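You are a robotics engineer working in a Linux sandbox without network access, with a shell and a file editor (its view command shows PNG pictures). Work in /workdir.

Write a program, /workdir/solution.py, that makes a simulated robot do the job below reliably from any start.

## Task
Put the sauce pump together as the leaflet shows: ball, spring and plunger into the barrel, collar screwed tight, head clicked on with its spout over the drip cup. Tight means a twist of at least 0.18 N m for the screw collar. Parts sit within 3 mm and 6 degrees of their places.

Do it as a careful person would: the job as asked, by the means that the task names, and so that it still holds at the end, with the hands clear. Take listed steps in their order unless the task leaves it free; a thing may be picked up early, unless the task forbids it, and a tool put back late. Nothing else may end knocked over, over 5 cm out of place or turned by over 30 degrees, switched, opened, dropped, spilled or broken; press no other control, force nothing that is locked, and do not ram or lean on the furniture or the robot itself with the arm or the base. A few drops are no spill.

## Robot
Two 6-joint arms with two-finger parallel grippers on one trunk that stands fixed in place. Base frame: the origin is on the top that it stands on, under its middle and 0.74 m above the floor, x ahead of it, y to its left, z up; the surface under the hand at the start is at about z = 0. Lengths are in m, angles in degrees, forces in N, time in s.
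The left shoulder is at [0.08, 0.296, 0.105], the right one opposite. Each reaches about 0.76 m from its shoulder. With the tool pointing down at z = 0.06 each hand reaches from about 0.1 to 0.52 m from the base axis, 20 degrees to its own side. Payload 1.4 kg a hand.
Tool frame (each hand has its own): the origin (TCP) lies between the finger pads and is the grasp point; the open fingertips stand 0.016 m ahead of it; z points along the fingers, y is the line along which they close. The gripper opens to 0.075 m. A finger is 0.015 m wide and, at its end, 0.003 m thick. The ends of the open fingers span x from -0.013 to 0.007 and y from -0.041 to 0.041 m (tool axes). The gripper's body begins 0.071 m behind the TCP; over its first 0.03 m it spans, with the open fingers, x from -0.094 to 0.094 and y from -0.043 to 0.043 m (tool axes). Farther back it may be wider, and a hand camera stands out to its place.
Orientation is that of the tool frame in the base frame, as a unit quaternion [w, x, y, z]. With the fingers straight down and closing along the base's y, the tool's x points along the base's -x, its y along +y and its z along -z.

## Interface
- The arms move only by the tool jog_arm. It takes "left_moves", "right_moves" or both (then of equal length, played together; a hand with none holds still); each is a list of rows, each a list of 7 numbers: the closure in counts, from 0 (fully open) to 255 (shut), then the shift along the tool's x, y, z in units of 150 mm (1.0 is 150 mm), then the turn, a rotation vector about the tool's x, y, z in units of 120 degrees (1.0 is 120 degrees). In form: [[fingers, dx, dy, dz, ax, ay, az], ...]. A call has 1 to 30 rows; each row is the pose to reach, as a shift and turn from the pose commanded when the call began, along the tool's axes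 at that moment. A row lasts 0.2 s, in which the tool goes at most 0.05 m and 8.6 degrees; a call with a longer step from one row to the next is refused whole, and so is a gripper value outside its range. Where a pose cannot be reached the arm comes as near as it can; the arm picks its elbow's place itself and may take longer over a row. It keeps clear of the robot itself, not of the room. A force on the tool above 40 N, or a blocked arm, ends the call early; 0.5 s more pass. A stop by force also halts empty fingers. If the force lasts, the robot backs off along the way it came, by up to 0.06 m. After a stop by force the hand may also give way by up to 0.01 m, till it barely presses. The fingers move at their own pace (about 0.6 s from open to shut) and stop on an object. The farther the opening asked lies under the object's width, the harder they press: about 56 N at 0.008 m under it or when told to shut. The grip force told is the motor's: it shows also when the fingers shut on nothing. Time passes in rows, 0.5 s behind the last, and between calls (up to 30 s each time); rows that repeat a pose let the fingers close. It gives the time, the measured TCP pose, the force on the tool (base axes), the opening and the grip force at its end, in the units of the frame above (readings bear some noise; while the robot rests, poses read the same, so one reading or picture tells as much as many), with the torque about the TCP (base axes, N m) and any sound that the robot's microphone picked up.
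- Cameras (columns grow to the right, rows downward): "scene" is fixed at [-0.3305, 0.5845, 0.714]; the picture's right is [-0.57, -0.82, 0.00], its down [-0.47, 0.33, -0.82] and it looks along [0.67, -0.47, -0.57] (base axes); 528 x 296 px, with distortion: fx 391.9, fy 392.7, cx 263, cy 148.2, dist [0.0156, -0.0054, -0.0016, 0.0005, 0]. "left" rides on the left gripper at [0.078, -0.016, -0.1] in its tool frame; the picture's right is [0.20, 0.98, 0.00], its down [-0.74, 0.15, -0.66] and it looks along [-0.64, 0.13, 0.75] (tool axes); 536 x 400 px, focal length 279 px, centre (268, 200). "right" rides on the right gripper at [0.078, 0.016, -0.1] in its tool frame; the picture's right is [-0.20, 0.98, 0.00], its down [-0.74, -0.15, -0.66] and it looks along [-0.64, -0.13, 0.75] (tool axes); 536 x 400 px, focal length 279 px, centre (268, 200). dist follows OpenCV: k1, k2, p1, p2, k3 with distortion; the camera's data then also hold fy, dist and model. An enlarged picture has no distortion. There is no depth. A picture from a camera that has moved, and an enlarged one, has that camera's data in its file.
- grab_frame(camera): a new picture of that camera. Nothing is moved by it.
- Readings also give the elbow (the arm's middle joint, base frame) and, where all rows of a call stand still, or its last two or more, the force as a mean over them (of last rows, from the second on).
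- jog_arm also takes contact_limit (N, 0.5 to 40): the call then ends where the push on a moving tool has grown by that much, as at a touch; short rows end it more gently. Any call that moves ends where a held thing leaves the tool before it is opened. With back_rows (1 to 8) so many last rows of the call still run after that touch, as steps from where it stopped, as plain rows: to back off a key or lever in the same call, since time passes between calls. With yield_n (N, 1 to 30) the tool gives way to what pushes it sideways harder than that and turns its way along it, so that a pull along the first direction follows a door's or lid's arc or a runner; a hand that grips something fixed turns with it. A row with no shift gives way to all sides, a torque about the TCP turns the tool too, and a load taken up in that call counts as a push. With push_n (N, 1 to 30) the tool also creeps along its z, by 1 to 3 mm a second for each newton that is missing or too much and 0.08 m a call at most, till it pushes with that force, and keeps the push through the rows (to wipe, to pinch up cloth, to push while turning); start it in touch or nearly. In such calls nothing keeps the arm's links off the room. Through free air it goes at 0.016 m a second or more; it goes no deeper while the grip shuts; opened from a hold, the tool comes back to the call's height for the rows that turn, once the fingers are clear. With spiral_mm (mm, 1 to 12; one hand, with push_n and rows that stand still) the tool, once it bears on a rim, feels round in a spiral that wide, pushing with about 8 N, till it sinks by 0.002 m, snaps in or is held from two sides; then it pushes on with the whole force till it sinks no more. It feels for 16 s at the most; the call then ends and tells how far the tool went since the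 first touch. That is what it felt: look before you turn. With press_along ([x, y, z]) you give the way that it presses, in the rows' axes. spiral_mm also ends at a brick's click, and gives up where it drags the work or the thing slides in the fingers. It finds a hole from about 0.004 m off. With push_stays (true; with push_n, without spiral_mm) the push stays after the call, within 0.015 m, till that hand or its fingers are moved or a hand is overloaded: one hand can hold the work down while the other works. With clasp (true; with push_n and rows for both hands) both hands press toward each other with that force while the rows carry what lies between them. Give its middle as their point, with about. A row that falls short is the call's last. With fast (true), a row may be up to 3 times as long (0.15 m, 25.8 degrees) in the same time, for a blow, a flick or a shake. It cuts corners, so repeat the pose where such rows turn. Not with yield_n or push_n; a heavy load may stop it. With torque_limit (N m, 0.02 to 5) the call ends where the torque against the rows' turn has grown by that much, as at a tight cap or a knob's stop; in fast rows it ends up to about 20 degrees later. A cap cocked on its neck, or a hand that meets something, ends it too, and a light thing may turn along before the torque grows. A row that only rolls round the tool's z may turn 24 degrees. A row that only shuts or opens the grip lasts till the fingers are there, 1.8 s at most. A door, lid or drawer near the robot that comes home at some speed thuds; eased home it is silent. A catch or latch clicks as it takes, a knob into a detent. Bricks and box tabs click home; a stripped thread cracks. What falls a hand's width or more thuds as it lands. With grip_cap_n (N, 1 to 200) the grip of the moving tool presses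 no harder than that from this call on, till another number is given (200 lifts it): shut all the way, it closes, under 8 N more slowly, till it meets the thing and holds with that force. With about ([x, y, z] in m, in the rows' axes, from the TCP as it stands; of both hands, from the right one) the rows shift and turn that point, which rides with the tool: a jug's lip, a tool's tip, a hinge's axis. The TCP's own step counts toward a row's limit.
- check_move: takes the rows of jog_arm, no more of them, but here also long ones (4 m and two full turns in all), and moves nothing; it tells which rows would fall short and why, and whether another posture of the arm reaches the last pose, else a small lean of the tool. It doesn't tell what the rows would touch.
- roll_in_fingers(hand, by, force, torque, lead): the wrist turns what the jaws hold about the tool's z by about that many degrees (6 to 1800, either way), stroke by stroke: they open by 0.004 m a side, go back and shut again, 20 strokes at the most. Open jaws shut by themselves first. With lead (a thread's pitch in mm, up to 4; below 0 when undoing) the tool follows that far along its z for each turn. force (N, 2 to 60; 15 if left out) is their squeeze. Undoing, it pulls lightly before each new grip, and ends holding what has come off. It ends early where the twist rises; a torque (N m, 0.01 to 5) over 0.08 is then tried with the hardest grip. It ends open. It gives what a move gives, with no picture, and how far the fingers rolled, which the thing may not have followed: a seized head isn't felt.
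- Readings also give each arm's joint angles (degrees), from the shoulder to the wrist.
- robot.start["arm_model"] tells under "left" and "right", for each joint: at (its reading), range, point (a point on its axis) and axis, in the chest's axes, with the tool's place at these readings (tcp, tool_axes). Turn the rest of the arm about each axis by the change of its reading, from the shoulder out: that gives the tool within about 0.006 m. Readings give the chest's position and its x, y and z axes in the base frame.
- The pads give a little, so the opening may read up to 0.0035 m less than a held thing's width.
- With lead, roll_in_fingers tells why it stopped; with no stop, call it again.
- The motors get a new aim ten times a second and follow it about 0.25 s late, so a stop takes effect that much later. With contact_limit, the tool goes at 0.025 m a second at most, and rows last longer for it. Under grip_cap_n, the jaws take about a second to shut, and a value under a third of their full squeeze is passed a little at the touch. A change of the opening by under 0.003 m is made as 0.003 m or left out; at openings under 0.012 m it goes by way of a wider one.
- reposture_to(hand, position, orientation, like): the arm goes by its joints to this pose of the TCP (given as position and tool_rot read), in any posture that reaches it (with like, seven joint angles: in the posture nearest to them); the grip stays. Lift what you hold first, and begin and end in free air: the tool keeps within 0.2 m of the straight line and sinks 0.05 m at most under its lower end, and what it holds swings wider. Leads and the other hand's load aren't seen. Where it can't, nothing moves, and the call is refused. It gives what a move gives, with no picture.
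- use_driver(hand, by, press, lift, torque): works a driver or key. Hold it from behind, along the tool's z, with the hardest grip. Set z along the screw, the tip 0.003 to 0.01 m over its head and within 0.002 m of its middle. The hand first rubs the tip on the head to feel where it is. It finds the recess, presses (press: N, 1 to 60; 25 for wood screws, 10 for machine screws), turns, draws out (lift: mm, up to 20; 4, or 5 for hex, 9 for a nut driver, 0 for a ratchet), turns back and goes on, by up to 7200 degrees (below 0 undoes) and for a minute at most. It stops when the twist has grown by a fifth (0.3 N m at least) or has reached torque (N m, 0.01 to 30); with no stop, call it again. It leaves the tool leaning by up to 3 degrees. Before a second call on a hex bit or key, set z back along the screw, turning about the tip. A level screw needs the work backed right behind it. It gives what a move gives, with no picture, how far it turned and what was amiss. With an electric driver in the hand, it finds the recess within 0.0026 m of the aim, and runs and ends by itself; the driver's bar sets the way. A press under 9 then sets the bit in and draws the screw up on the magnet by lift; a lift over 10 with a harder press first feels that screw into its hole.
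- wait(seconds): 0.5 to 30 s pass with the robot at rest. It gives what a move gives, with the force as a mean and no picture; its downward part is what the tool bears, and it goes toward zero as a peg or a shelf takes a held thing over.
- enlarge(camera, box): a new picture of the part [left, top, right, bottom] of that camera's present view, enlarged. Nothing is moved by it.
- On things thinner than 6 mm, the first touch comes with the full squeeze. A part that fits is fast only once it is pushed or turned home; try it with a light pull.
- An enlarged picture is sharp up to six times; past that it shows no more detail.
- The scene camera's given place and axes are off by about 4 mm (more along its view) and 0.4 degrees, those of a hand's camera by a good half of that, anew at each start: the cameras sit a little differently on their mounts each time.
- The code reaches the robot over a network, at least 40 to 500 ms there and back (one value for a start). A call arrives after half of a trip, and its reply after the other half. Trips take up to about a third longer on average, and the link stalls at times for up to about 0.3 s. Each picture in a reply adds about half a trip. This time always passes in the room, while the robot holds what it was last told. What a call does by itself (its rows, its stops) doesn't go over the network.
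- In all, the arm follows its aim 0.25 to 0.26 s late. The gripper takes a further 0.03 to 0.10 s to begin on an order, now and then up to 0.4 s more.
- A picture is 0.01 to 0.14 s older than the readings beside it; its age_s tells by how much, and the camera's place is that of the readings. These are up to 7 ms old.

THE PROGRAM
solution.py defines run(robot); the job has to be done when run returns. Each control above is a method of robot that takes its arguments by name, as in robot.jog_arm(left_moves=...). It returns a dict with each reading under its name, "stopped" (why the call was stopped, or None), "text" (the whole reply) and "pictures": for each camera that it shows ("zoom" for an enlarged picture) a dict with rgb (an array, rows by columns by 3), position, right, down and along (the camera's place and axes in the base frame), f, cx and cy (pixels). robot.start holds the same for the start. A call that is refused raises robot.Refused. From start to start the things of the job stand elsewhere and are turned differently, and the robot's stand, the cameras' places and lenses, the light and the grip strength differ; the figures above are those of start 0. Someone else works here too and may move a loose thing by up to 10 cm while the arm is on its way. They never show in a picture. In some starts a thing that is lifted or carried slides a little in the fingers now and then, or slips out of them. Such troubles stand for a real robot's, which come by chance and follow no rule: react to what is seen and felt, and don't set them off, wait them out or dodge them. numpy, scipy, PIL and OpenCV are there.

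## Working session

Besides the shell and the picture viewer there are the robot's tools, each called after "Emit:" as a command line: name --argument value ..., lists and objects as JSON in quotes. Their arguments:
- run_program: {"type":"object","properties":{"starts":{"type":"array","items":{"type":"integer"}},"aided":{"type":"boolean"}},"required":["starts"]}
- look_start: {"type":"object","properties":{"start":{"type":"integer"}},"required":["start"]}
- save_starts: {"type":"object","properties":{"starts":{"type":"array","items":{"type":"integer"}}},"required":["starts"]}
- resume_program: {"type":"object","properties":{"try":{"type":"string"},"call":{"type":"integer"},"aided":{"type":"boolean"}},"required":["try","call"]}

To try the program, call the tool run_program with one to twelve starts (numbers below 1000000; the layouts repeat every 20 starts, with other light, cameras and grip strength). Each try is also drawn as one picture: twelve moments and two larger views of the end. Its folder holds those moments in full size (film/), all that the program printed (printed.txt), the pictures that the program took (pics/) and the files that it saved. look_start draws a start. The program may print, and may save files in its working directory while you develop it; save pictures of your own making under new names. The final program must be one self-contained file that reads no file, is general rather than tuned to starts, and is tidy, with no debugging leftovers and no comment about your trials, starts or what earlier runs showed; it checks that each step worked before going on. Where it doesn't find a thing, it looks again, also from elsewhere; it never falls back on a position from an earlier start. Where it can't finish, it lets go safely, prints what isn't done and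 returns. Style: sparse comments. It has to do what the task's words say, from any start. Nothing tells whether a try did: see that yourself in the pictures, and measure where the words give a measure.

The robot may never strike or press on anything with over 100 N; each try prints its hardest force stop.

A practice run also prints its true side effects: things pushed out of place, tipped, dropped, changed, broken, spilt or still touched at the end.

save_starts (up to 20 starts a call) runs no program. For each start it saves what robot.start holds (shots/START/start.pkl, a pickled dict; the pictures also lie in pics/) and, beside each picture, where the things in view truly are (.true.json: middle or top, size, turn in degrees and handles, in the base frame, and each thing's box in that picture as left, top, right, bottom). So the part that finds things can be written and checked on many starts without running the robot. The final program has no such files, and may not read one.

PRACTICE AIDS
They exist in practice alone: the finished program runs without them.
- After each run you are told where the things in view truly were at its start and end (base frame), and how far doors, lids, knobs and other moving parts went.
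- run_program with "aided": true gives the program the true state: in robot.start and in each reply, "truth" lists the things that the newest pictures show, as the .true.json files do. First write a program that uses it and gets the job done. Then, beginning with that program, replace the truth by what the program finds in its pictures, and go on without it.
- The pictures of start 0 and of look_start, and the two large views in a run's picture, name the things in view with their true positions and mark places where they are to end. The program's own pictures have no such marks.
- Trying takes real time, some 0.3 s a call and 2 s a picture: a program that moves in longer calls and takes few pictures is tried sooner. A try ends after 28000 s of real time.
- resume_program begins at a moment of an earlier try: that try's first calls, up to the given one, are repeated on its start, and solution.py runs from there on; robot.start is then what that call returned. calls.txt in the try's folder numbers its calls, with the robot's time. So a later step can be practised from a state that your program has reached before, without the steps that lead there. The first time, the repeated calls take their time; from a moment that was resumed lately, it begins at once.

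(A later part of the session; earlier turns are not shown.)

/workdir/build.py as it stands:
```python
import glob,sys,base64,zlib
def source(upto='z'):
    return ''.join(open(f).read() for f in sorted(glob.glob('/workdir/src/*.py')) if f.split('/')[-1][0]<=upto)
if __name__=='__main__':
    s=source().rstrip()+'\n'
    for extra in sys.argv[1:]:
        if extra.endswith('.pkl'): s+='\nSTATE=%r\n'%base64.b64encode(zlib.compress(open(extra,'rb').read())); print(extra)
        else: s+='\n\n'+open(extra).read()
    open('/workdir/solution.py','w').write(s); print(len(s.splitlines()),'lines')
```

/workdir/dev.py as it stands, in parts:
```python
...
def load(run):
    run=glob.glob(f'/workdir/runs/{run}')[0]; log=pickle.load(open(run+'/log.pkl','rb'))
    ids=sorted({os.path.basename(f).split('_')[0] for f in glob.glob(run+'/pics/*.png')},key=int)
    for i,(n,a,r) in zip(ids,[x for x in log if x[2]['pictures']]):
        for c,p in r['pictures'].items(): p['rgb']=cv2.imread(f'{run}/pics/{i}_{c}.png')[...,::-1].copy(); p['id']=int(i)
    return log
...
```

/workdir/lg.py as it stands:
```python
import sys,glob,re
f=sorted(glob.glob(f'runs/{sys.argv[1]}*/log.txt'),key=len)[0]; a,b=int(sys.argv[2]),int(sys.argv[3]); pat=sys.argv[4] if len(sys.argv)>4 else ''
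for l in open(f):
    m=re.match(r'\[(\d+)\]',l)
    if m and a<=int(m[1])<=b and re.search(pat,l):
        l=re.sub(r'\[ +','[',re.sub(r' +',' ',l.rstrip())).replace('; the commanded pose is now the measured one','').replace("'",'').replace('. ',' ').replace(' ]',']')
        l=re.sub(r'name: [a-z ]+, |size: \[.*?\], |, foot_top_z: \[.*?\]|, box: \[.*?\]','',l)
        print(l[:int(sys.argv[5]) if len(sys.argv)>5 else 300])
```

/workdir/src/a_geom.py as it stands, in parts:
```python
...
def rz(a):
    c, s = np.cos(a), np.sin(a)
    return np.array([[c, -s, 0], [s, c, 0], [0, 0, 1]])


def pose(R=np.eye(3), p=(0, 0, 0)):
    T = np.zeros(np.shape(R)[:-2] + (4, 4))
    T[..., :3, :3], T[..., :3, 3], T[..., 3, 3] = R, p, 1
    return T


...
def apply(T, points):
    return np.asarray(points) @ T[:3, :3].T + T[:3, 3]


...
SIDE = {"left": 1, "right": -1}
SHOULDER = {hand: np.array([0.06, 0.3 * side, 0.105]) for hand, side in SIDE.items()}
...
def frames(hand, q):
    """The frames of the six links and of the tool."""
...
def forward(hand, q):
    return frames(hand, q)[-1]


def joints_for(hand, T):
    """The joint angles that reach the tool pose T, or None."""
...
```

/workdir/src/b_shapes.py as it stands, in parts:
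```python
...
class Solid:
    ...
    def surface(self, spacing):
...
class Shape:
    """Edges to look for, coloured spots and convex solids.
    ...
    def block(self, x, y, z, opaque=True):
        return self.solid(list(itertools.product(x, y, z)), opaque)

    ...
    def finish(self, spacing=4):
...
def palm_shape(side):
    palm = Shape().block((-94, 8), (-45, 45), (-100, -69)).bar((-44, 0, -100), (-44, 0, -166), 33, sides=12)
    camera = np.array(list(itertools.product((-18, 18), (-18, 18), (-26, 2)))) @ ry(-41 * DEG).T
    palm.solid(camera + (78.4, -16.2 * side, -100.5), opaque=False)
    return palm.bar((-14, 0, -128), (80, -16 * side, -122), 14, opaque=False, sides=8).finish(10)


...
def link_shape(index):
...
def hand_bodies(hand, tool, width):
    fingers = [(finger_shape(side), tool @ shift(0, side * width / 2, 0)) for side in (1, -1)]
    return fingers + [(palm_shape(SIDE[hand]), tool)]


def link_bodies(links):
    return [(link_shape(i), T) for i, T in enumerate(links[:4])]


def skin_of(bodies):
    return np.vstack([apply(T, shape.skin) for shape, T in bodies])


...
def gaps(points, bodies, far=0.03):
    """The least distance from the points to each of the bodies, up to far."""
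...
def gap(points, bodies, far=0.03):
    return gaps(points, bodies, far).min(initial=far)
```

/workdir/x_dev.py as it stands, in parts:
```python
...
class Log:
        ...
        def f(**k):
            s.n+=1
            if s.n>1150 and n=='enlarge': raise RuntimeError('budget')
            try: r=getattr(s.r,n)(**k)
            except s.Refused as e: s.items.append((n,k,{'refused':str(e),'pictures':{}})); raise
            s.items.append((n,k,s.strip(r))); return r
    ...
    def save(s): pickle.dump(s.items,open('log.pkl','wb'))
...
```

```bash
cd /workdir && cat > u50.py <<'E'
from dev import *
R=np.load('v/map.npy')
def parts(h,q):
    L=frames(h,q); P=palm_shape(SIDE[h]); B=link_bodies(L)
    pts={f'palm{i}':apply(L[-1],s.surface(.01)) for i,s in enumerate(P.solids)} if 0 else {f'palm{i}':apply(L[-1],S[h][i]) for i in range(4)}
    pts['fing']=skin_of(hand_bodies(h,L[-1],.075)[:2]); pts['wrist']=skin_of(B[3:4]); pts['fore']=skin_of(B[2:3])
    tg={'base':[(link_shape(0),pose(p=SHOULDER[h]))],'mast':[(link_shape('mast'),np.eye(4))],'upper':B[1:2]}
    return {a+'-'+b:gap(p,t,.08)*1000 for a,p in pts.items() for b,t in tg.items() if (a,b)!=('fore','upper')}
S={h:[s.surface(.01) for s in palm_shape(SIDE[h]).solids] for h in SIDE}
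if __name__=='__main__':
    F=[parts('left' if r[0]>0 else 'right',r[2:8]) for r in R]; keys=list(F[0]); X=np.array([[f[k] for k in keys] for f in F]); np.save('v/mapX.npy',X)
    for j,k in enumerate(keys):
        out=[]
        for lo,hi in ((-20,0),(0,10),(10,20),(20,30),(30,40),(40,50),(50,65)):
            m=(X[:,j]>=lo)&(X[:,j]<hi); out.append('%3d/%3d'%((R[m,1]==1).sum(),((R[m,1]==0)|(R[m,1]==1)).sum()))
        print('%-12s'%k,*out)
E
python3 u50.py
```

```text
palm0-base     7/  8  13/ 31  26/ 61  21/ 95  22/145  15/195  25/360
palm0-mast     0/  3   6/ 26   9/ 60   7/ 86  10/127  11/184   8/282
palm0-upper    0/  0   1/  2  22/ 32  25/ 55  21/ 79  21/112  23/265
palm1-base     1/  1   4/  9  10/ 23  23/ 52  29/ 96  29/133  24/241
palm1-mast     0/  1   2/  6   1/ 13   4/ 39   4/ 67  10/ 89  13/210
palm1-upper    0/  0   0/  0   1/  2   6/ 16  16/ 29  24/ 66  36/116
palm2-base    39/ 70  32/145  25/224  20/286  18/362  17/440  10/608
palm2-mast     8/ 29   7/ 54   1/ 82   1/ 94   1/138   1/150   4/204
palm2-upper   10/ 19  16/ 65  17/155  18/231  20/344  18/423  31/694
palm3-base     5/  6  39/ 53  26/123  30/216  27/272  17/343  21/605
palm3-mast     0/  1   5/ 18   9/ 58   2/ 66   2/ 99   1/132   4/200
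palm3-upper    0/  0   0/  0  14/ 18  41/104  26/211  32/325  34/658
fing-base     17/ 23  24/ 56  18/109  13/131  10/179  12/193  15/341
fing-mast      8/ 27  18/ 75   3/114   2/152   9/189   9/224  11/294
fing-upper     0/  0   7/  7  32/ 66  14/ 93  18/140   7/147  21/284
wrist-base     1/  2   9/ 18   9/ 32  21/101  20/141  22/179  40/266
wrist-mast     1/ 10   3/ 27   2/ 52   4/ 80   5/ 90  12/122   7/184
wrist-upper    0/  0   0/  0   5/ 12   8/ 34  13/ 69  18/110  34/194
fore-base      0/  0   0/  2   0/ 17   3/ 57   8/ 83   6/112  17/159
fore-mast      0/  7   1/ 14   1/ 22   3/ 47   6/ 70   7/ 96  11/206
```

```bash
cd /workdir && cat > u51.py <<'E'
from dev import *
from u50 import parts
R=np.load('v/map.npy'); X=np.load('v/mapX.npy'); keys=list(parts('left',R[0,2:8]))
use=[j for j,k in enumerate(keys)]
g=X.min(1)
for lo,hi in ((-20,0),(0,5),(5,9),(9,15),(15,20),(20,25),(25,30),(30,40),(40,65)):
    m=(g>=lo)&(g<hi); print(lo,hi,[(R[m,1]==k).sum() for k in range(3)])
for i in np.where((R[:,1]==1)&(g>15))[0]:
    o=np.argsort(X[i])[:3]; s=R[i,0]; T=forward('left' if s>0 else 'right',R[i,2:8])
    print((np.degrees(R[i,2:8])*[s,1,1,1,s,s]).round().astype(int),(T[:3,3]*1000*[1,s,1]).round().astype(int),'%.3f'%R[i,-1],*['%s %.0f'%(keys[j],X[i,j]) for j in o])
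E
python3 u51.py
```

```text
-20 0 [np.int64(105), np.int64(85), np.int64(6)]
0 5 [np.int64(124), np.int64(47), np.int64(16)]
5 9 [np.int64(130), np.int64(23), np.int64(14)]
9 15 [np.int64(310), np.int64(15), np.int64(14)]
15 20 [np.int64(285), np.int64(15), np.int64(10)]
20 25 [np.int64(327), np.int64(12), np.int64(8)]
25 30 [np.int64(349), np.int64(4), np.int64(5)]
30 40 [np.int64(800), np.int64(9), np.int64(14)]
40 65 [np.int64(1744), np.int64(2), np.int64(4)]
[ 80 -38  65  20  -4  10] [107 532  50] 0.118 palm2-base 23 palm3-base 29 palm3-upper 44
[ 78 -74  80  11  -2  25] [ 95 532 102] 0.184 wrist-base 19 palm1-base 22 wrist-upper 32
[-61 -68  79  13  27  -9] [225 145  88] 0.014 wrist-base 21 palm1-base 25 palm2-base 26
[ 34 -46  69  41 -34  61] [228 341  28] 0.017 palm1-base 26 wrist-base 26 palm2-base 30
[-56 -39  68  42 -45  67] [ 71 122  33] 0.009 palm2-base 32 palm0-base 33 wrist-base 34
[-91 -54  72  36  35 -41] [128 136  37] 0.127 wrist-base 21 palm1-base 22 palm2-base 28
[ 71 -34  49  65  -1 -29] [124 412  74] 0.004 palm2-base 17 palm0-base 28 fing-base 30
[ 91 -43  65  40  10 -53] [ 62 479  34] 0.085 wrist-base 40 palm1-base 41 fing-base 42
[-103  -30   69   10   43   -9] [118  69  45] 0.069 fing-mast 20 palm2-base 36 palm0-mast 38
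[ 85 -28  47  70   0 -28] [ 89 408  73] 0.006 palm2-base 19 fing-base 22 fing-upper 27
[126 -59  73  33 -67  50] [ 91 498 100] 0.194 palm1-base 23 palm2-base 24 wrist-base 25
[-89 -49  81  -3  21  13] [134  61  58] 0.077 wrist-base 23 fore-base 28 wrist-upper 33
[-91 -22  54  53 -13  80] [ 61 128  25] 0.054 fing-mast 32 fing-upper 45 palm0-mast 48
[ 58 -45  69  30 -48  42] [243 395  62] 0.013 palm2-base 16 palm3-base 24 wrist-base 39
[-84 -27  61  24  11 -12] [104  76  26] 0.013 palm2-base 31 fing-mast 31 palm3-base 43
[-63  19  21  64 -75  95] [ 62 -33  84] 0.007 fing-mast 18 palm0-base 80 palm0-upper 80
[ 64 -28  57  57  -6  51] [101 426  30] 0.097 fing-base 18 palm2-base 24 palm0-base 28
[ 79 -72  75  16   1  16] [ 90 527 109] 0.155 palm2-base 20 palm3-base 22 wrist-base 30
[ 96 -18  54  61  -6 -47] [ 97 419  30] 0.055 fing-base 16 fing-upper 19 palm0-upper 32
[ 92 -48  64  41 -64  61] [186 462 108] 0.011 palm2-base 40 wrist-base 41 palm1-base 42
[ 85 -43  73  11 -56  28] [201 484  74] 0.043 palm2-base 31 wrist-base 35 palm3-base 39
[-84 -30  57  56 -10  72] [ 86 153  30] 0.053 fing-base 24 fing-upper 38 palm0-base 38
[ 48 -37  60  57  -7  79] [140 423  34] 0.003 fing-base 18 palm0-base 31 palm0-upper 32
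[-47 -54  79   4 -57  20] [93 73 86] 0.141 wrist-base 19 palm2-base 27 palm3-base 35
[-78 -52  69  20  48 -19] [212 133 104] 0.010 palm2-base 38 palm3-base 45 palm1-base 46
[ 63 -44  67  33 -27  49] [190 453  43] 0.008 palm2-base 34 palm3-base 41 wrist-base 44
[-51 -51  76  11 -10   7] [185 103  51] 0.033 palm2-base 21 palm3-base 21 wrist-base 28
[-83 -30  62  32  35 -30] [160 121  35] 0.020 palm2-base 27 palm3-base 42 palm3-upper 49
[-82 -76  80  13  53 -13] [209 145 116] 0.026 wrist-base 19 palm1-base 19 wrist-upper 30
[129 -22  57  53 -81  66] [ 94 510 118] 0.204 palm2-base 22 palm3-base 32 palm2-upper 39
[-52 -52  79   5 -18   5] [167  87  52] 0.040 wrist-base 20 palm3-base 26 palm2-base 26
[ 82 -25  62  17  -1   0] [ 97 543  24] 0.018 palm2-base 38 palm3-base 44 palm3-upper 48
[ 74 -20  45  70  -3 -36] [128 408  68] 0.011 fing-upper 30 fing-base 31 palm0-base 38
[-105  -21   53   61    2   40] [ 64 174  37] 0.088 palm2-base 17 fing-base 22 fing-upper 24
[-85 -24  56  56  -6  62] [ 93 160  24] 0.049 fing-base 25 fing-upper 36 palm0-upper 37
[ 89 -44  71  28 -44  46] [158 476  40] 0.112 palm2-base 19 palm3-base 27 wrist-base 32
[-90 -66  72  38  36 -41] [136 134  66] 0.106 wrist-base 20 palm1-base 21 palm3-base 25
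[-83 -19  51  56  -1  49] [107 153  34] 0.013 fing-upper 36 palm2-base 41 fing-base 43
[-41 -29  68  19 -64  31] [101  81  63] 0.098 palm2-base 19 palm3-base 32 wrist-base 53
[-73 -23  57  60  -2 -31] [ 64 196  24] 0.127 fing-base 17 palm2-base 19 palm0-base 21
[123 -49  78   3 -72  16] [102 517 104] 0.179 palm2-base 22 wrist-base 24 palm3-base 28
[ 65 -18  56  38 -46  52] [228 435  38] 0.005 palm2-base 44 palm2-upper 52 palm3-upper 55
```

```bash
cd /workdir && cat > u52.py <<'E'
from dev import *
R=np.load('v/map.npy'); X=np.load('v/mapX.npy'); g=X.min(1)
keep=R[:,1]<2; R=R[keep]; X=X[keep]; g=g[keep]
# free-space carving: lowest-x reached by any hand point of accepted poses, on a y-z grid
P=[];Q=[]
for r in R:
    h='left' if r[0]>0 else 'right'; L=frames(h,r[2:8]); p=skin_of(hand_bodies(h,L[-1],.075)+link_bodies(L)[3:4])*[1,r[0],1]*1000
    (Q if r[1] else P).append(p)
P=np.vstack(P)
ys=np.arange(-120,600,30); print('   ',*['%4d'%y for y in ys])
for z in range(0,300,20):
    m=(P[:,2]>=z)&(P[:,2]<z+20); p=P[m]
    print('%3d'%z,*['%4.0f'%p[(p[:,1]>=y-15)&(p[:,1]<y+15),0].min(initial=999) for y in ys])
E
python3 u52.py
```

```text
    -120  -90  -60  -30    0   30   60   90  120  150  180  210  240  270  300  330  360  390  420  450  480  510  540  570
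  0   66   33   36   51   59   30   33  -24  -60  -53   -4  106  108  114  129  107  101  100   74   76   41   32   25   25
 20   50   26   20   41   59   24    7  -36  -60  -52  -44  -45  102  110  129  104   98   74  -36  -41  -13   10   22   25
 40   19    9    8   25   30  -18  -40  -40  -61  -52  -47  -41   96  108  118  103   97   58  -35  -42   -8  -11   14   19
 60  -57  -65    2    4   31  -24  -39  -66  -66  -76  -53  -58  -34   99  117  109   16   16  -37  -43  -26  -10    6   14
 80  -75  -73  -17   -3   16  -26  -35  -65  -90  -81  -46  -63  -38   99  116  112   43  -39  -53  -58  -22  -10  -16   -4
100  -62  -63  -36  -19   13  -33  -40  -78  -83  -78  -58  -64  -52  -20  114   92   35  -36  -49  -57  -15  -19  -20   10
120  -43  -52  -37  -19   -4  -39  -58  -75  -82  -76  -59  -57  -50  -21   91   74  -24  -75  -77  -55  -27  -23  -35  -13
140  -59  -57  -38   -6   -4  -44  -54  -71  -75  -67  -55  -50  -48  -23   -1  -11  -36  -69  -74  -36  -29  -38  -14  -18
160  -53  -85  -80  -20   -2  -36  -90  -86  -66  -80  -78  -70  -54  -51   -1   -9  -33  -66  -69  -34  -38  -50  -11  -19
180  -40  -81  -74  -20   -8  -48 -105  -97  -85  -76  -74  -69  -54  -45   -3  -24  -54  -57  -63  -35  -42  -51  -34    4
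200  -33  -75  -67  -43   -8  -56 -109  -88  -97  -87  -69  -60  -50  -43  -18  -23  -31  -55  -51  -40  -43  -36  -47  -24
220  -69  -76  -74  -71   -9  -85 -102  -91  -99  -77  -63  -47  -44  -25  -14  -32  -30  -44  -35  -41  -45  -40  -48  -30
240  -74  -74  -81  -69  -11  -76  -75  -82  -90  -77  -65  -47  -52  -28   -9  -10  -27  -43  -37  -45  -50  -38  -47  -21
260  -68  -69  -74  -65  -11  -54  -79  -87  -86  -67  -67  -51  -52  -33    4  -23  -38  -44  -41  -47  -63  -66  -45  -25
280  -60  -59  -53  -56  -14  -44  -90  -93  -84  -75  -70  -53  -39  -31   -3  -37  -40  -45  -40  -43  -60  -65  -34  -23
```

```bash
cd /workdir && cat > u52.py <<'E'
from dev import *
from u50 import parts,S
R=np.load('v/map.npy'); X=np.load('v/mapX.npy'); keys=list(parts('left',R[0,2:8]))
def boxd(p,lo,hi): return norm(np.maximum(0,np.maximum(lo-p,p-hi)),axis=1).min()
P=[]
for r in R:
    h='left' if r[0]>0 else 'right'; L=frames(h,r[2:8]); p=skin_of(hand_bodies(h,L[-1],.075)+link_bodies(L)[3:4])*[1,r[0],1]*1000
    P.append(p[(p[:,2]<150)&(p[:,0]<200)])
k=R[:,1]
g=X.min(1)
best=[]
for x1,w,hh in itertools.product((80,96,110),(80,100,120),(12,20,35,50,65)):
    d=np.array([boxd(p,np.array([120-x1,300-w,0]),np.array([x1,300+w,hh])) if len(p) else 99 for p in P])
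    for m in (10,15,20,25):
        sel=(g>=9)&(d<m); best.append(((k[sel]==1).sum()-0.25*(k[sel]==0).sum(),x1,w,hh,m,(k[sel]==1).sum(),(k[sel]==0).sum(),(k[sel]==2).sum()))
for b in sorted(best)[::-1][:8]: print(*b)
print((k[g>=9]==1).sum())
_,x1,w,hh,m=max(best)[:5]
d=np.array([boxd(p,np.array([120-x1,300-w,0]),np.array([x1,300+w,hh])) if len(p) else 99 for p in P])
for i in np.where((k==1)&(g>=9)&(d>=m))[0]:
    o=np.argsort(X[i])[:3]; s=R[i,0]; T=forward('left' if s>0 else 'right',R[i,2:8])
    print((np.degrees(R[i,2:8])*[s,1,1,1,s,s]).round().astype(int),(T[:3,3]*1000*[1,s,1]).round().astype(int),'%.3f'%R[i,-1],'plate %.0f'%d[i],*['%s %.0f'%(keys[j],X[i,j]) for j in o])
E
python3 u52.py
```

```text
43.75 80 80 65 15 47 13 9
43.5 80 100 50 15 49 22 8
43.5 80 100 50 10 46 10 3
42.75 80 80 50 20 46 13 4
42.25 80 80 35 25 45 11 3
42.0 80 80 50 25 51 36 13
41.25 80 100 65 10 50 35 12
41.0 96 100 50 10 50 36 8
57
[ 71 -34  49  65  -1 -29] [124 412  74] 0.004 plate 18 palm2-base 17 palm0-base 28 fing-base 30
[ 91 -43  65  40  10 -53] [ 62 479  34] 0.085 plate 17 wrist-base 40 palm1-base 41 fing-base 42
[-77   0  35  42 -22  35] [87 21 40] 0.004 plate 83 fing-mast 12 palm0-mast 33 palm1-mast 66
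[-91 -22  54  53 -13  80] [ 61 128  25] 0.054 plate 28 fing-mast 32 fing-upper 45 palm0-mast 48
[-63  19  21  64 -75  95] [ 62 -33  84] 0.007 plate 174 fing-mast 18 palm0-base 80 palm0-upper 80
[ 64 -28  57  57  -6  51] [101 426  30] 0.097 plate 18 fing-base 18 palm2-base 24 palm0-base 28
[ 41 -53  56  48 -51  47] [252 322 132] 0.005 plate 34 palm2-base 11 palm3-base 17 palm2-upper 23
[-86  17  16  64   4  20] [107  36  40] 0.004 plate 124 fing-mast 9 palm0-mast 35 fore-mast 45
[-83 -19  51  56  -1  49] [107 153  34] 0.013 plate 24 fing-upper 36 palm2-base 41 fing-base 43
[ 65 -18  56  38 -46  52] [228 435  38] 0.005 plate 18 palm2-base 44 palm2-upper 52 palm3-upper 55
```

```bash
cd /workdir && cat > u53.py <<'E'
from dev import *
foot=Shape().block((-36,36),(-100,100),(-105,-55)).finish(20)
def lee(h,q):
    L=frames(h,q); B=link_bodies(L); p=skin_of(hand_bodies(h,L[-1],.075)+B[3:4])
    return np.array([gap(p,[b],.08) for b in [(link_shape(0),pose(p=SHOULDER[h])),(foot,pose(p=SHOULDER[h])),(link_shape('mast'),np.eye(4)),B[1]]])*1000
def radial(h,q):
    L=frames(h,q); w=L[4][:3,3]-SHOULDER[h]; return (rz(-q[0])@w)[0]*1000
if __name__=='__main__':
  for d in sorted(glob.glob('runs/02[2-8]_*')):
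    try: log=pickle.load(open(d+'/log.pkl','rb'))
    except Exception: continue
    last=-9
    for i,(n,a,r) in enumerate(log):
        if n=='jog_arm' and 'aim' in a and 'left_position' in r and not r['stopped']:
            h='left' if 'left_moves' in a else 'right'
            w,x,y,z=r[h+'_tool_rot']; T=pose(Rotation.from_quat([x,y,z,w]).as_matrix(),r[h+'_position']); q=joints_for(h,T)
            if q is None: continue
            D=np.degrees(a['aim']-q); F=norm(r[h+'_wrist_force'])
            if abs(D).max()>3.5 and F<5:
                if i>last+8: print(d[5:],i,h[0],len(a[h+'_moves']),'q',np.degrees(q).round().astype(int),'D',D.round().astype(int),'F%.0f'%F,lee(h,q).round().astype(int),lee(h,a['aim']).round().astype(int),'r%.0f'%radial(h,q),'r%.0f'%radial(h,a['aim']))
                last=i
E
python3 u53.py; cat x_dev.py
```

```text
023_start14 194 l 26 q [134 -38  23 186  -2 173] D [-211  -13   13 -140   27 -188] F2 [80 80 80 -5] [49 80 80 70] r7 r100
023_start14 215 l 19 q [133 -41  21 157  11 156] D [-169   12   23 -111  -34 -122] F1 [ 80  80  80 -21] [39 71 80 45] r1 r179
023_start14 453 l 21 q [-45   0  10  66 -27  57] D [1 1 0 2 0 4] F2 [80 80 80 80] [80 80 80 80] r292 r293
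023_start16 461 l 21 q [-30   0  10  62 -27  56] D [ 0  1  0  2 -1  4] F2 [80 80 80 80] [80 80 80 80] r296 r296
023_start16 594 l 23 q [-73 -38  67  19  29 -24] D [ 13  -6   6 -11 -20  16] F1 [52  5 80 59] [40 -1 80 62] r152 r142
023_start16 631 l 3 q [-60 -41  76  -1  10  -8] D [-2 -8  0  9  2 -1] F1 [33  0 80 49] [ 27 -12  80  48] r142 r126
023_start17 441 l 21 q [-42   2   8  63 -28  53] D [ 0  1  0  2 -1  4] F2 [80 80 80 80] [80 80 80 80] r302 r303
023_start17 645 l 18 q [-86 -57  72  18  24 -25] D [ 4 -3  5 -6 -5 10] F3 [41  5 58 58] [30 -3 67 48] r113 r108
023_start19 646 r 1 q [ 83  10  28  18 -36  50] D [ 0  2  1 -4  0 -1] F2 [80 80  7 80] [80 80 11 80] r336 r340
023_start19 667 r 1 q [ 83  10  29  18 -37  49] D [ 0  2  1 -4  0  1] F1 [80 80  8 80] [80 80  8 80] r336 r339
023_start19 701 r 1 q [ 83  11  28  17 -37  49] D [ 0  2  2 -4  0  0] F1 [80 80  9 80] [80 80  8 80] r339 r337
023_start19 798 r 30 q [ 82   2  34  12 -25  32] D [-90 -26 -20  66  25 -32] F3 [80 80  7 80] [80 80 80 57] r311 r171
023_start25 468 l 1 q [-57  -7  19  53  15 -22] D [ 0  0  2  0 -2  4] F3 [80 80 80 80] [80 80 80 80] r270 r267
024_start23 210 r 13 q [ -6 -22  19  75   0  -1] D [-3 -2 -4  3  0  1] F1 [80 80 80 57] [80 80 80 57] r185 r171
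024_start23 287 r 15 q [ -7 -25  27  64  12   3] D [ -1   1 -12  13 -12  -3] F2 [64 80 80 62] [80 80 80 59] r187 r172
024_start28 139 r 8 q [ -7 -21  10  85  -2   1] D [-1 -3  6 -6  2 -1] F2 [80 80 80 54] [80 80 80 55] r175 r172
024_start29 637 l 1 q [-70 -41  72   4  14 -12] D [ 32  20 -65  54 -42  35] F2 [41  7 80 63] [80 80 80 80] r148 r205
024_start29 648 l 2 q [-76 -53  71  14  21 -21] D [  1   0   5 -11  -2   9] F2 [42  9 80 59] [32  6 80 47] r123 r123
024_start39 622 l 30 q [  8 -29  17  76   3  -2] D [ 1  5 -1  3 -3  2] F1 [80 80 80 58] [80 80 80 55] r154 r172
024_start51 447 l 1 q [-51  15  -6  59  24 -53] D [ 0 -1  2  0 -2  4] F4 [80 80 80 80] [80 80 80 80] r367 r364
026_start51 202 r 1 q [ 10 -30  55  76 -44 103] D [ 4  2  2  1 -2  5] F2 [-1 27 80  8] [-6 22 80  7] r121 r119
027_start20 616 l 9 q [-89 -51  71  24  29 -31] D [ 10  -6   6 -15 -13  21] F1 [35 -1 61 53] [25 -9 69 44] r118 r114
027_start24 623 r 6 q [ 86 -57  69  24 -31  23] D [ -9  -1   7 -13  14 -13] F3 [35  3 80 51] [29 -8 80 48] r110 r112
027_start26 632 l 4 q [ 33 -18  43  69 -45  96] D [ 0  0 -2  3 -4  0] F4 [66 54 80 71] [65 56 80 74] r181 r180
027_start28 508 l 1 q [-53  30 -25  63  20 -38] D [ 0  0  1  2 -2  4] F3 [80 80 80 80] [80 80 80 80] r429 r426
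027_start32 615 r 25 q [ 74 -47  67  15 -14   4] D [ 13  20  -2 -18 -21  23] F1 [38  5 80 53] [80 79 42 80] r138 r191
027_start33 629 l 21 q [-35 -55  73  13 -19   2] D [-11  12   1 -16   6   3] F2 [25  1 80 54] [45 20 80 61] r119 r148
027_start35 197 l 15 q [-19 -53  20  83 -31  30] D [ 4  0  0  1 -3  3] F1 [80 80 80 42] [80 80 80 41] r31 r32
027_start35 240 l 13 q [-33 -60  23  77  -4   5] D [ 15   8  -3   5 -27  25] F1 [80 80 80 42] [80 80 80 43] r6 r36
028_start26 407 l 7 q [-41   9   1  51 -13  22] D [0 1 0 4 0 1] F3 [80 80 80 80] [80 80 80 80] r351 r350
028_start26 423 l 7 q [-41   9   1  50 -13  22] D [0 1 0 4 0 1] F2 [80 80 80 80] [80 80 80 80] r351 r350
028_start26 439 l 7 q [-41   9   2  50 -13  22] D [0 1 0 4 0 1] F2 [80 80 80 80] [80 80 80 80] r350 r350
028_start26 478 l 1 q [-39  12  -1  54 -21  37] D [0 1 0 4 0 2] F2 [80 80 80 80] [80 80 80 80] r358 r358
028_start26 685 l 30 q [-66 -40  71   5   9  -6] D [ 28  33 -73  51 -36  32] F2 [45  3 80 68] [80 80 80 80] r150 r266
028_start41 422 l 7 q [-52  21 -14  54  -9  20] D [ 1  1  0  4 -1  1] F3 [80 80 80 80] [80 80 80 80] r400 r399
028_start47 391 l 7 q [-66  -6  16  49 -10  19] D [1 1 0 4 0 1] F3 [80 80 80 80] [80 80 80 80] r282 r281
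028_start49 783 l 7 q [-79 -45  71  12  28 -22] D [ 27 -13   7  -6 -44  27] F2 [43 10 80 68] [27 -6 80 44] r139 r115
028_start50 659 l 21 q [-74 -37  67  22  38 -31] D [ 29  -8   5 -11 -37  33] F1 [51  5 80 59] [29  3 80 57] r149 r136
028_start50 700 r 20 q [ 37  46 -48  78   0   8] D [ 3  4 -1  0  1  0] F2 [80 80 80 80] [80 80 80 80] r471 r483
028_start50 780 l 10 q [-71  47 -17   0   4 -15] D [ -2  10 -25  23  -3  17] F3 [80 80 80 80] [80 80 80 80] r519 r552
# ---- development harness
import pickle, time, base64, traceback, zlib
NAMES={'sauce pump jar':'jar','square pump lid':'lid','pump barrel':'barrel','valve ball':'ball','pump spring':'spring','pump plunger':'plunger','portion ring':'ring','drip cup':'cup','screw collar':'collar','spout head':'head','left pump board':'left board','right pump board':'right board','sauce pump leaflet':'leaflet'}
np.set_printoptions(precision=1,suppress=True,linewidth=220)
class Log:
    def __init__(s,robot,n0=0): s.r=robot; s.start=robot.start; s.Refused=robot.Refused; s.truth={}; s.n=n0; s.items=[('start',{},s.strip(robot.start))]; s.f=open('log.txt','w'); s.time=0
    def strip(s,r):
        r=dict(r); r['pictures']={c:{k:v for k,v in p.items() if k!='rgb'} for c,p in r.get('pictures',{}).items()}
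        for x in r.get('truth',[]):
            if x['name'] in NAMES: s.truth[NAMES[x['name']]]=x
        s.time=r.get('time',0); return r
    def __getattr__(s,n):
        def f(**k):
            s.n+=1
            if s.n>1150 and n=='enlarge': raise RuntimeError('budget')
            try: r=getattr(s.r,n)(**k)
            except s.Refused as e: s.items.append((n,k,{'refused':str(e),'pictures':{}})); raise
            s.items.append((n,k,s.strip(r))); return r
        return f
    def say(s,*a): print(f'[{s.n}]',*a,file=s.f,flush=True)
    def save(s): pickle.dump(s.items,open('log.pkl','wb'))
LOG=None
def say(*a): LOG.say(*a)
def dev_draw(image,poses,names):
    im=np.clip(np.exp(image.log)-25,0,255).astype(np.uint8)[...,::-1].copy()
    for n in names:
        e=image.visible_edges(shape_of(n),poses[n],[(shape_of(k),T) for k,T in poses.items()])
        for u in image.project(outline(e,poses[n],image.shot.camera[:3,3])[0]): cv2.circle(im,(int(u[0]*8),int(u[1]*8)),6,(0,255,0),-1,cv2.LINE_AA,3)
    return im[::-1,::-1].copy()
def vs_truth(scene,n):
    t=LOG.truth.get(n)
    if not t or n not in scene.poses: return ''
    T=scene.poses[n]; return f" err{(apply(T,shape_of(n).middle)-t['centre'])*1000} tilt {np.degrees(lean(T)):.1f}/{t['tilt']}"
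_adjust=Scene.adjust
def adjust_(self,shots,free,*a,**k):
    before=dict(self.poses); r=_adjust(self,shots,free,*a,**k)
    if len(shots)<=4 or k.get('learn'):
        say('adjust',[s.arm.hand[0] for s in shots],' | '.join(f"{n} s{self.share(n):.2f}/{self.support[n][1]:.0f} d{between(before[n],self.poses[n])[:3]*1000}{vs_truth(self,n)}" for n in free)) if free and a[0][-1]<1 or len(shots)>4 else 0
    if len(shots)<=4 and a[0][-1]<1:
        ims=[cv2.resize(dev_draw(i,self.poses,[*free,*k.get('fixed',a[1] if len(a)>1 else ())]),(536,400)) for s in shots for i in s.images]
        cv2.imwrite(f'fit{LOG.n:04d}.jpg',np.hstack(ims))
    return r
Scene.adjust=adjust_
_send=Arm.send
def send_(self,aims,**k):
    try: return _send(self,aims,**k)
    finally:
        say(self.hand[0],len(aims),'at',self.tool()[:3,3]*1000,'F',self.force,'M',self.torque*10,'w %.1f g %.0f'%(self.width*1000,self.reply[self.hand+'_grip_force']),k or '',self.reply['stopped'] or '',{k:v for k,v in self.reply.items() if 'sound' in k or 'heard' in k} or '')
        LOG.items[-1][1]['aim']=aims[-1]
Arm.send=send_
_step=Arm.step
def step_(self,T,*a,**k):
    m=_step(self,T,*a,**k); say('  miss',m*1000,np.degrees(between(self.tool(),T)[3:])); return m
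Arm.step=step_
_image=Image.__init__
def image_(self,*a): _image(self,*a); self.n=LOG.n
Image.__init__=image_
_refit=Scene.refit
def refit_(self,shots,name,doubt,*a,**k):
    A=lambda a:{k:v for k,v in a.__dict__.items() if k not in('robot','reply','handling')}
    pickle.dump(dict(name=name,doubt=doubt.__dict__,poses=self.poses,truth=LOG.truth,arms=[A(a) for a in JOBS[0].arms],shots=[dict(hand=s.arm.hand,q=s.q,width=s.width,reading=s.reading,residue=s.residue,images=[(i.n,i.f,i.centre) for i in s.images]) for s in shots]),open(f'refit{LOG.n:04d}_{name}.pkl','wb'))
    return _refit(self,shots,name,doubt,*a,**k)
Scene.refit=refit_
_register=Scene.register
def register_(self,shot,names):
    c=shot.camera; _register(self,shot,names); d=between(c,shot.camera)
    if names: say('register',shot.arm.hand[0],'%.1fmm %.2fdeg'%(norm(d[:3])*1000,norm(d[3:])/DEG),np.degrees(shot.q).round())
Scene.register=register_
JOBS=[]
def checkpoint(job,tag):
    st=dict(n=LOG.n,tag=tag,truth=LOG.truth,job={k:v for k,v in job.__dict__.items() if k not in('robot','scene','arms','shots','luckless')},scene=job.scene.__dict__,arms=[{k:v for k,v in a.__dict__.items() if k not in('robot','reply','handling')} for a in job.arms])
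    pickle.dump(st,open(f'state_{LOG.n:04d}_{tag}.pkl','wb')); LOG.save(); say('=====',tag,'t=%.0f cpu=%.0f'%(LOG.time,time.process_time()))
STATE=None
def make_job(robot):
    global LOG
    if STATE is None:
        LOG=Log(robot); JOBS.append(Job(LOG)); return JOBS[0]
    st=pickle.loads(zlib.decompress(base64.b64decode(STATE))); LOG=Log(robot,st['n']); LOG.truth={**st['truth'],**LOG.truth}
    job=Job.__new__(Job); job.__dict__.update(st['job']); job.robot=LOG; job.scene=Scene(); job.scene.__dict__.update(st['scene']); job.arms=[]
    for d in st['arms']:
        a=Arm.__new__(Arm); a.__dict__.update(d); a.handling=None; a.robot=LOG; job.arms.append(a)
    job.luckless=None; job.__dict__.setdefault('tight',False); JOBS.append(job); return job
```

```bash
cd /workdir && cat > u54.py <<'E'
from dev import *
from u53 import lee,radial
R=np.load('v/map.npy'); k=R[:,1]
X=np.array([np.r_[lee('left' if r[0]>0 else 'right',r[2:8]),radial('left' if r[0]>0 else 'right',r[2:8])] for r in R])
for m in [(12.5,12.5,12.5,12.5),(12.5,15.5,12.5,12.5),(12.5,20,12.5,12.5),(16,20,16,16),(16,24,16,16)]:
    ok=(X[:,:4]>=m).all(1)&(X[:,4]>50); print(m,[int((k[ok]==c).sum()) for c in range(4)])
ok=(X[:,:4]>=(12.5,15.5,12.5,12.5)).all(1)&(X[:,4]>50)
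for i in np.where(ok&(k>0)&(k<3))[0]:
    s=R[i,0]; print(int(k[i]),(np.degrees(R[i,2:8])*[s,1,1,1,s,s]).round().astype(int),'%.3f'%R[i,-1],X[i].round().astype(int))
E
python3 u54.py; python3 lg.py 028_start50 765 790 | cut -c1-170 | head -50
```

```text
(12.5, 12.5, 12.5, 12.5) [3536, 2, 35, 17]
(12.5, 15.5, 12.5, 12.5) [3517, 1, 33, 16]
(12.5, 20, 12.5, 12.5) [3461, 1, 27, 16]
(16, 20, 16, 16) [3283, 1, 19, 16]
(16, 24, 16, 16) [3253, 1, 14, 16]
2 [-84 -27  56  33   4   6] 0.092 [ 13  23  26  23 178]
2 [116 -17  51  33 -57  21] 0.143 [ 41  24  80  39 208]
2 [ 93 -33  49  71 -34  81] 0.138 [ 16  21  80  27 133]
2 [ 54 -77  68  21  20   9] 0.108 [14 33 80 39 68]
2 [124 -54  67  35 -69  77] 0.198 [ 36  32  80  53 107]
2 [-132  -10   52   77   64 -100] 0.176 [ 34  25  44  45 159]
2 [-61 -65  67  34 -42  41] 0.118 [19 16 56 42 88]
2 [125 -79  80  13 -84  46] 0.165 [20 18 80 31 79]
2 [ 92 -62  62  50 -46  57] 0.102 [14 18 80 30 78]
2 [ 79 -77  78  -2  11  -7] 0.160 [48 35 80 44 81]
2 [110 -84  72  14 -57  16] 0.103 [26 34 80 49 57]
2 [ 98 -27  52  34 -28  17] 0.146 [ 30  34  80  30 186]
2 [103 -46  54  48 -32  57] 0.126 [ 46  47  80  44 124]
2 [-76 -37  58  42  -3 -20] 0.114 [ 14  29  58  23 145]
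2 [-101  -56   64   17   20   12] 0.132 [ 37  30  39  45 119]
2 [-101  -28   50   62   47  -46] 0.082 [ 15  31  53  21 153]
1 [-63  19  21  64 -75  95] 0.007 [ 80  80  18  80 315]
2 [-74 -71  66  23  -2  12] 0.097 [15 31 80 40 80]
2 [-39 -69  79  -5 -61 -24] 0.129 [ 21  19  72  27 100]
2 [112 -25  42  75 -36  79] 0.144 [ 32  36  80  51 158]
2 [-34 -68  65  25 -74  24] 0.103 [17 41 80 35 86]
2 [-83 -41  47  71   8 -24] 0.094 [ 16  28  80  20 112]
2 [-92  35 -16  68  23 -58] 0.088 [ 80  80  32  80 427]
2 [ 64 -34  60  27  10   0] 0.087 [ 20  16  80  32 163]
2 [ 73 -73  65  21  19  13] 0.132 [19 43 80 37 73]
2 [ 86 -16  50  44 -32  34] 0.123 [ 21  21  80  27 200]
2 [ 81 -20  52  39  -5   2] 0.077 [ 14  35  80  20 195]
2 [108 -79  76  24 -46  66] 0.188 [26 38 80 38 72]
2 [109 -50  76   6 -54  46] 0.210 [ 29  20  80  48 126]
2 [ 85 -17  50  32   3  12] 0.155 [ 41  25  80  38 213]
2 [ 73 -38  58  44  -9  42] 0.101 [ 21  22  80  29 140]
2 [-78 -51  63  51  24 -39] 0.100 [ 15  21  80  22 101]
2 [ 93 -50  61  46 -36  49] 0.151 [ 18  22  80  28 110]
2 [114  -7  52  66 -60 113] 0.198 [ 59  21  80  58 177]
[766] l 39 at [248.7 324.8 203.6] F [0 -1.3 -0.3] M [0.4 0.2 0.2] w 75.0 g 0
[767] r 5 at [215.5 -296.2 94.5] F [-0.2 -0.7 0.7] M [-0.6 0.3 0.2] w 75.0 g 0
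[768] register r 0.0mm 0.00deg [-6 -15 35 71 2 19.]
[769] r 18 at [209 -321.6 91.5] F [3.3 0 2.8] M [-0.5 0.3 -0.6] w 75.0 g 0
[770] register r 2.3mm 0.28deg [-7 -28 43 69 12 -56.]
[770] > confirm cup
[771] r 20 at [255 -330.3 82.4] F [-0.6 -1.1 1.6] M [-0.4 0.2 0.2] w 75.0 g 0
[773] register r 0.0mm 0.00deg [-8 -27 45 50 -8 24.]
[774] r 25 at [254.8 -322.5 83] F [0 -1.4 1.2] M [0.5 -0.1 0.1] w 75.0 g 0
[776] register r 1.0mm 0.32deg [-15 -22 42 58 22 -54.]
[776] adjust [r, r] cup s0.83/456 d[0.2 -0.2 0.3] err[-2 0.7 0.8] tilt 0.8/0
[776] < confirm cup (True, array([252 , -328.3, 15.8]), cup[0.254, -0.329, 0.015]y26.0t0)
[776] > carry cup
[776] > grasp cup
[777] r 13 at [242.6 -325.2 202.6] F [-1.2 -1.5 -2.3] M [0 -0.5 0.4] w 75.0 g 0
[780] l 68 at [260.9 -303 53.8] F [0.4 3.4 0] M [-0.2 0 -0.1] w 75.0 g 0
[782] register l 0.0mm 0.00deg [-71 47 -17 -0 4 -15.]
[782] adjust [l] cup s0.90/341 d[0 -0 -0.] err[-7.1 -0 2.6] tilt 0.3/0
[782] !! grasp cup the cup needs another grasp
[782] !! carry cup the cup needs another grasp
[782] > carry cup
[782] > grasp cup
[784] l 42 at [260.3 -304.2 54.2] F [-1 2.2 0.1] M [0 0.5 -0.1] w 75.0 g 0
[786] register l 0.0mm 0.00deg [-71 47 -17 -0 4 -15.]
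[786] adjust [l] cup s0.91/341 d[-0 0 0.] err[-7 0 2.7] tilt 0.3/0
[786] !! grasp cup the cup needs another grasp
[786] !! carry cup the cup needs another grasp
[786] > carry cup
[786] > grasp cup
[787] l 21 at [260.1 -304.4 54.2] F [-1.1 2.2 0.5] M [-0.2 0.5 -0.4] w 75.0 g 0
[789] register l 0.0mm 0.00deg [-71 47 -17 -0 3 -15.]
[789] adjust [l] cup s0.91/341 d[0 0 0.] err[-7 0.1 2.7] tilt 0.3/0
[789] !! grasp cup the cup needs another grasp
[789] !! carry cup the cup needs another grasp
[789] > carry cup
[789] > grasp cup
[790] l 30 at [241.8 -301.9 50.2] F [-0.8 4.1 0] M [-0.1 -0.2 0.6] w 75.0 g 0
```

```bash
cd /workdir && cat > u55.py <<'E'
from dev import *
def Q(r,h):
    w,x,y,z=r[h+'_tool_rot']; return joints_for(h,pose(Rotation.from_quat([x,y,z,w]).as_matrix(),r[h+'_position']))
def bodies(h,q,w): L=frames(h,q); return hand_bodies(h,L[-1],w)+link_bodies(L)
names='f1 f2 palm l0 upper fore wrist'.split()
rows=[]
for d in sorted(glob.glob('runs/02[2-8]_*')):
    try: log=pickle.load(open(d+'/log.pkl','rb'))
    except Exception: continue
    for i,(n,a,r) in enumerate(log):
        if n=='jog_arm' and 'aim' in a and 'left_position' in r and not r['stopped']:
            h='left' if 'left_moves' in a else 'right'; o='left' if h=='right' else 'right'
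            q,p=Q(r,h),Q(r,o)
            if q is None or p is None: continue
            D=np.degrees(a['aim']-q); F=norm(r[h+'_wrist_force'])
            if len(a[h+'_moves'])<3 and abs(D).max()<3: continue
            A,B=bodies(h,q,r[h+'_gripper_width']),bodies(o,p,r[o+'_gripper_width'])
            G=np.array([gaps(skin_of([b]),B,.09) for b in A])*1000
            rows.append((G.min(),abs(D).max(),F))
            if abs(D).max()>3 and F<6 and G.min()<70:
                u,v=np.unravel_index(G.argmin(),G.shape); print(d[5:],i,h[0],D.round().astype(int),'F%.0f'%F,names[u],names[v],'%.0f'%G.min())
rows=np.array(rows)
for lo,hi in ((0,15),(15,20),(20,25),(25,30),(30,35),(35,40),(40,50),(50,70)):
    m=(rows[:,0]>=lo)&(rows[:,0]<hi); print(lo,hi,m.sum(),(rows[m,1]>3).sum())
E
python3 u55.py; python3 lg.py 028_start50 655 705 | cut -c1-150 | grep -v register | head -70
```

```text
023_start14 194 l [-211  -13   13 -140   27 -188] F2 upper palm 57
023_start16 600 l [ 13  -4   5 -12 -19  16] F1 f2 f1 26
023_start16 601 l [ 13  -3   6 -13 -19  16] F1 f2 f1 26
023_start16 602 l [ 13  -3   6 -14 -19  16] F2 f2 f1 26
023_start16 603 l [ 19  -3   8 -22 -26  24] F1 f2 f1 26
023_start16 604 l [ 24  -3  11 -30 -32  32] F2 f2 f1 26
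023_start16 609 l [ 30  -3  14 -39 -39  40] F1 f2 f1 26
023_start16 610 l [ 36  -2  17 -47 -46  48] F2 f2 f1 26
023_start16 611 l [ 41  -2  19 -56 -53  56] F2 f2 f1 26
023_start16 612 l [ 47  -2  22 -65 -59  64] F2 f2 f1 26
023_start16 613 l [ 14 -15  15 -23 -15  32] F1 f2 f1 14
023_start16 631 l [-2 -8  0  9  2 -1] F1 f2 f1 27
023_start19 643 r [ 0  2  1 -3  0 -1] F1 f1 f2 40
023_start19 644 r [ 0  2  1 -3  0 -1] F2 f1 f2 41
023_start19 645 r [ 0  2  1 -3  0 -1] F0 f1 f2 41
023_start19 646 r [ 0  2  1 -4  0 -1] F2 f1 f2 40
023_start19 647 r [ 0  2  1 -4  0 -1] F1 f1 f2 40
023_start19 648 r [ 0  2  2 -5 -1 -1] F1 f1 f2 40
023_start19 649 r [ 0  1  1 -4  0 -1] F1 f1 f2 45
023_start19 650 r [ 0  1  2 -4  0 -2] F1 f1 f2 41
023_start19 667 r [ 0  2  1 -4  0  1] F1 f1 f2 40
023_start19 698 r [ 0  1  1 -3 -1  0] F2 f1 f2 41
023_start19 699 r [ 0  1  1 -3 -1  0] F3 f1 f2 40
023_start19 700 r [ 0  1  2 -3  0  0] F1 f1 f2 38
023_start19 701 r [ 0  2  2 -4  0  0] F1 f1 f2 37
023_start19 702 r [ 0  0  1 -3  0  0] F2 f1 f2 39
023_start19 703 r [ 0  0  2 -3  0  0] F2 f1 f2 39
023_start19 764 r [ 0  1  2 -3  0  0] F2 f1 f2 45
023_start19 798 r [-90 -26 -20  66  25 -32] F3 f1 f2 48
023_start25 590 l [0 1 2 3 0 0] F5 f2 f2 31
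024_start28 128 r [ 0  0 -1 -3  0  0] F6 palm f1 27
024_start28 131 r [ 0  0 -1 -3  0 -1] F5 palm f1 25
027_start20 572 l [ 2 -2  1 -2  0  3] F3 f2 f1 45
027_start33 557 l [0 2 1 3 0 0] F6 f2 f2 29
027_start35 197 l [ 4  0  0  1 -3  3] F1 f1 palm 32
027_start35 240 l [ 15   8  -3   5 -27  25] F1 f1 palm 52
028_start26 629 r [0 3 3 4 1 0] F6 wrist f1 64
028_start50 665 l [ 28 -10   6 -10 -36  32] F1 f2 f1 36
028_start50 666 l [ 28 -10   7 -11 -36  32] F1 f2 f1 36
028_start50 667 l [ 28 -10   7 -11 -36  32] F0 f2 f1 36
028_start50 668 l [ 39 -17  13 -21 -48  49] F1 f2 f1 36
028_start50 669 l [ 50 -24  19 -30 -59  66] F1 f2 f1 36
028_start50 674 l [ 62 -31  24 -40 -71  83] F1 f2 f1 36
028_start50 675 l [ 73 -38  30 -50 -83  99] F0 f2 f1 36
028_start50 676 l [ 84 -45  37 -60 -94 116] F1 f2 f1 36
028_start50 677 l [  96  -52   43  -70 -106  133] F1 f2 f1 36
028_start50 780 l [ -2  10 -25  23  -3  17] F3 palm f1 1
028_start50 784 l [ -3  10 -25  23   0  14] F2 palm f1 1
028_start50 787 l [ -2  10 -25  23  -4  17] F3 palm f1 2
028_start50 790 l [  2  10 -24  20 -12  16] F4 palm f1 7
028_start50 794 l [  1   9 -23  20  -8  13] F4 palm f1 6
0 15 20 7
15 20 9 3
20 25 33 13
25 30 71 31
30 35 103 12
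35 40 120 19
40 50 264 41
50 70 259 24
[655] l 2 at [137.7 -6.2 29.5] F [0.3 0.6 1.1] M [0.7 0 0.4] w 50.4 g 16 {grip_cap_n: 12}
[655] < grasp cup (left, cost 3.3 tilt 52)
[656] l 12 at [136.5 -5.2 73.3] F [0.5 0.8 -2.2] M [-0.6 0.3 -0.3] w 50.4 g 17
[659] l 81 at [192.6 125.4 46.2] F [-0.4 -1.1 0.3] M [0.6 -0.2 0.2] w 50.4 g 16
[660] r 14 at [218 30.5 113.9] F [1.3 1.1 1.1] M [-1.2 -0.2 -0.1] w 75.0 g 0
[664] adjust [l, r] jar s0.77/720 d[-1 0.5 -0] err[2.1 -1.3 0.5] tilt 0.2/0 | lid s0.56/61 d[-0.8 0.7 -0.1] err[-1 2.1 -0.1] tilt 0.2/0 | barrel s0.14
[664] > line_up cup
[665] l 7 at [193.3 123 46.4] F [-0.1 0.3 0.5] M [0.3 -0.1 0] w 50.4 g 15
[666] l 7 at [193.3 123 46.3] F [-0.5 0.1 0.3] M [0.2 -0.5 0.1] w 50.4 g 16
[667] l 1 at [193.3 123 46.3] F [0 0.2 0] M [0.2 -0.1 -0.1] w 50.4 g 16
[667] miss [26.7 8.6 -3.6] [-3.6 1.6 -18.9]
[668] l 1 at [193.3 123 46.3] F [-0.1 -0.2 -0.6] M [0.3 0 0.2] w 50.4 g 16
[668] miss [26.7 8.6 -5.1] [-3.6 1.6 -18.9]
[669] l 1 at [193.3 123 46.3] F [-0.3 -0.6 0] M [0.3 0 -0.1] w 50.4 g 16
[669] miss [26.7 8.6 -6.6] [-3.6 1.6 -18.9]
[673] adjust [l, r] jar s0.79/715 d[0 -0 -0.] err[1.3 -1 0.5] tilt 0.2/0 | lid s0.59/60 d[-0.3 0.4 -0.1] err[-1.6 3.2 -0.4] tilt 0.0/0 | barrel s0.23/
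[674] l 1 at [192.6 123.2 46.2] F [-1.3 0.5 -0.5] M [0.1 -0.7 0.1] w 50.4 g 15
[674] miss [26.6 8.7 -7.9] [-3.5 1.7 -18.9]
[675] l 1 at [192.6 123.2 46.2] F [0 -0.2 -0.3] M [0 0.2 0.4] w 50.4 g 16
[675] miss [26.6 8.7 -9] [-3.5 1.7 -18.9]
[676] l 1 at [192.6 123.2 46.2] F [-1.1 0.7 -0.2] M [0.4 -0.2 0.1] w 50.4 g 15
[676] miss [26.6 8.7 -9.9] [-3.5 1.7 -18.9]
[677] l 1 at [192.6 123.3 46.2] F [-0.3 -0.7 0.2] M [0.3 -0.2 -0.2] w 50.4 g 16
[677] miss [26.6 8.6 -10.6] [-3.5 1.7 -18.9]
[678] l 7 at [242.4 64.2 143.2] F [-1.3 1 1.8] M [2.9 -0.6 -0.3] w 49.3 g 9 stopped in row 15 (left hand): the force on the tool passed its limit at 4
[678] !! line_up cup the left arm was stopped: stopped in row 15 (left hand): the force on the tool passed its limit at 40 N (the readings are from af
[678] !! carry cup the left arm was stopped: stopped in row 15 (left hand): the force on the tool passed its limit at 40 N (the readings are from afte
[679] l 2 at [243.6 63.9 144.1] F [-1.9 0.9 1.7] M [2.1 -0.2 -0.5] w 49.3 g 10
[679] > set_down
[686] l 208 at [430.6 -2 50.2] F [-4.5 1.6 -0.4] M [0.5 -0.1 0.1] w 49.3 g 10
[687] l 2 at [429.7 -8.5 38.5] F [1.1 0.1 0.9] M [0.5 0.4 0] w 49.3 g 10
[688] l 1 at [426.8 -9 28.3] F [2.4 -0.1 1.2] M [1 0.1 0.1] w 49.3 g 10
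[688] miss [1.4 1.2 4.4] [0.1 -0.4 0.3]
[689] l 1 at [426.3 -9.2 27.3] F [1.7 0.2 2.6] M [0.6 -0.6 -0.1] w 49.3 g 10
[689] miss [1.9 1.5 1.3] [0.2 -0.5 0.2]
[690] l 1 at [426.3 -9.3 27.1] F [1.9 -0.2 3.2] M [1.2 0.2 -0.1] w 49.3 g 10
[690] miss [1.9 1.6 -1.5] [0.2 -0.5 0.3]
[691] l 1 at [425.3 -10.6 26.4] F [4.1 -0.3 4.1] M [0.7 -0.4 -0.3] w 49.3 g 10
[691] miss [2.8 2.9 -3.8] [0.9 -0.7 0.1]
[692] l 1 at [426.2 -9.6 25.8] F [0.3 -0.1 3.9] M [1.5 0.2 -0.1] w 49.1 g 10
[692] miss [1.9 1.9 -6.2] [0.9 -0.7 0.1]
[693] l 2 at [425.6 -11.1 25.9] F [1.7 -0.3 1] M [0.5 0.4 0] w 49.3 g 10
[694] l 2 at [425.3 -11.2 25.9] F [-0.3 0.9 0.7] M [-0.1 0 0] w 64.3 g 0
[695] l 3 at [434.1 4.7 30.8] F [-6.8 1.9 -0.6] M [-0.1 -0.4 -0.1] w 64.3 g 0
[697] l 30 at [249.4 327.8 198] F [0.8 0.3 1.8] M [-0.1 0 -0.6] w 64.3 g 0
[698] l 2 at [249.3 328.2 197.7] F [0.4 -0.5 1.8] M [-0.2 -0.2 -0.2] w 75.0 g 0
[698] > find cup
[699] l 1 at [246.6 325.7 199.1] F [-1.4 1.8 -2.6] M [0.2 -0.5 -0.6] w 75.0 g 0
[700] r 20 at [429.6 -14 108.9] F [-0.8 -1.4 -1.4] M [0 0.3 -0.3] w 75.0 g 0
[702] r 16 at [242.9 -325.9 207.2] F [0.5 0.9 1.7] M [0 0.3 -0.3] w 75.0 g 0
[704] l 33 at [406.1 -12.5 84.6] F [-2.7 3.3 -1] M [0.1 -0.1 0.1] w 75.0 g 0
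[705] > confirm cup
```

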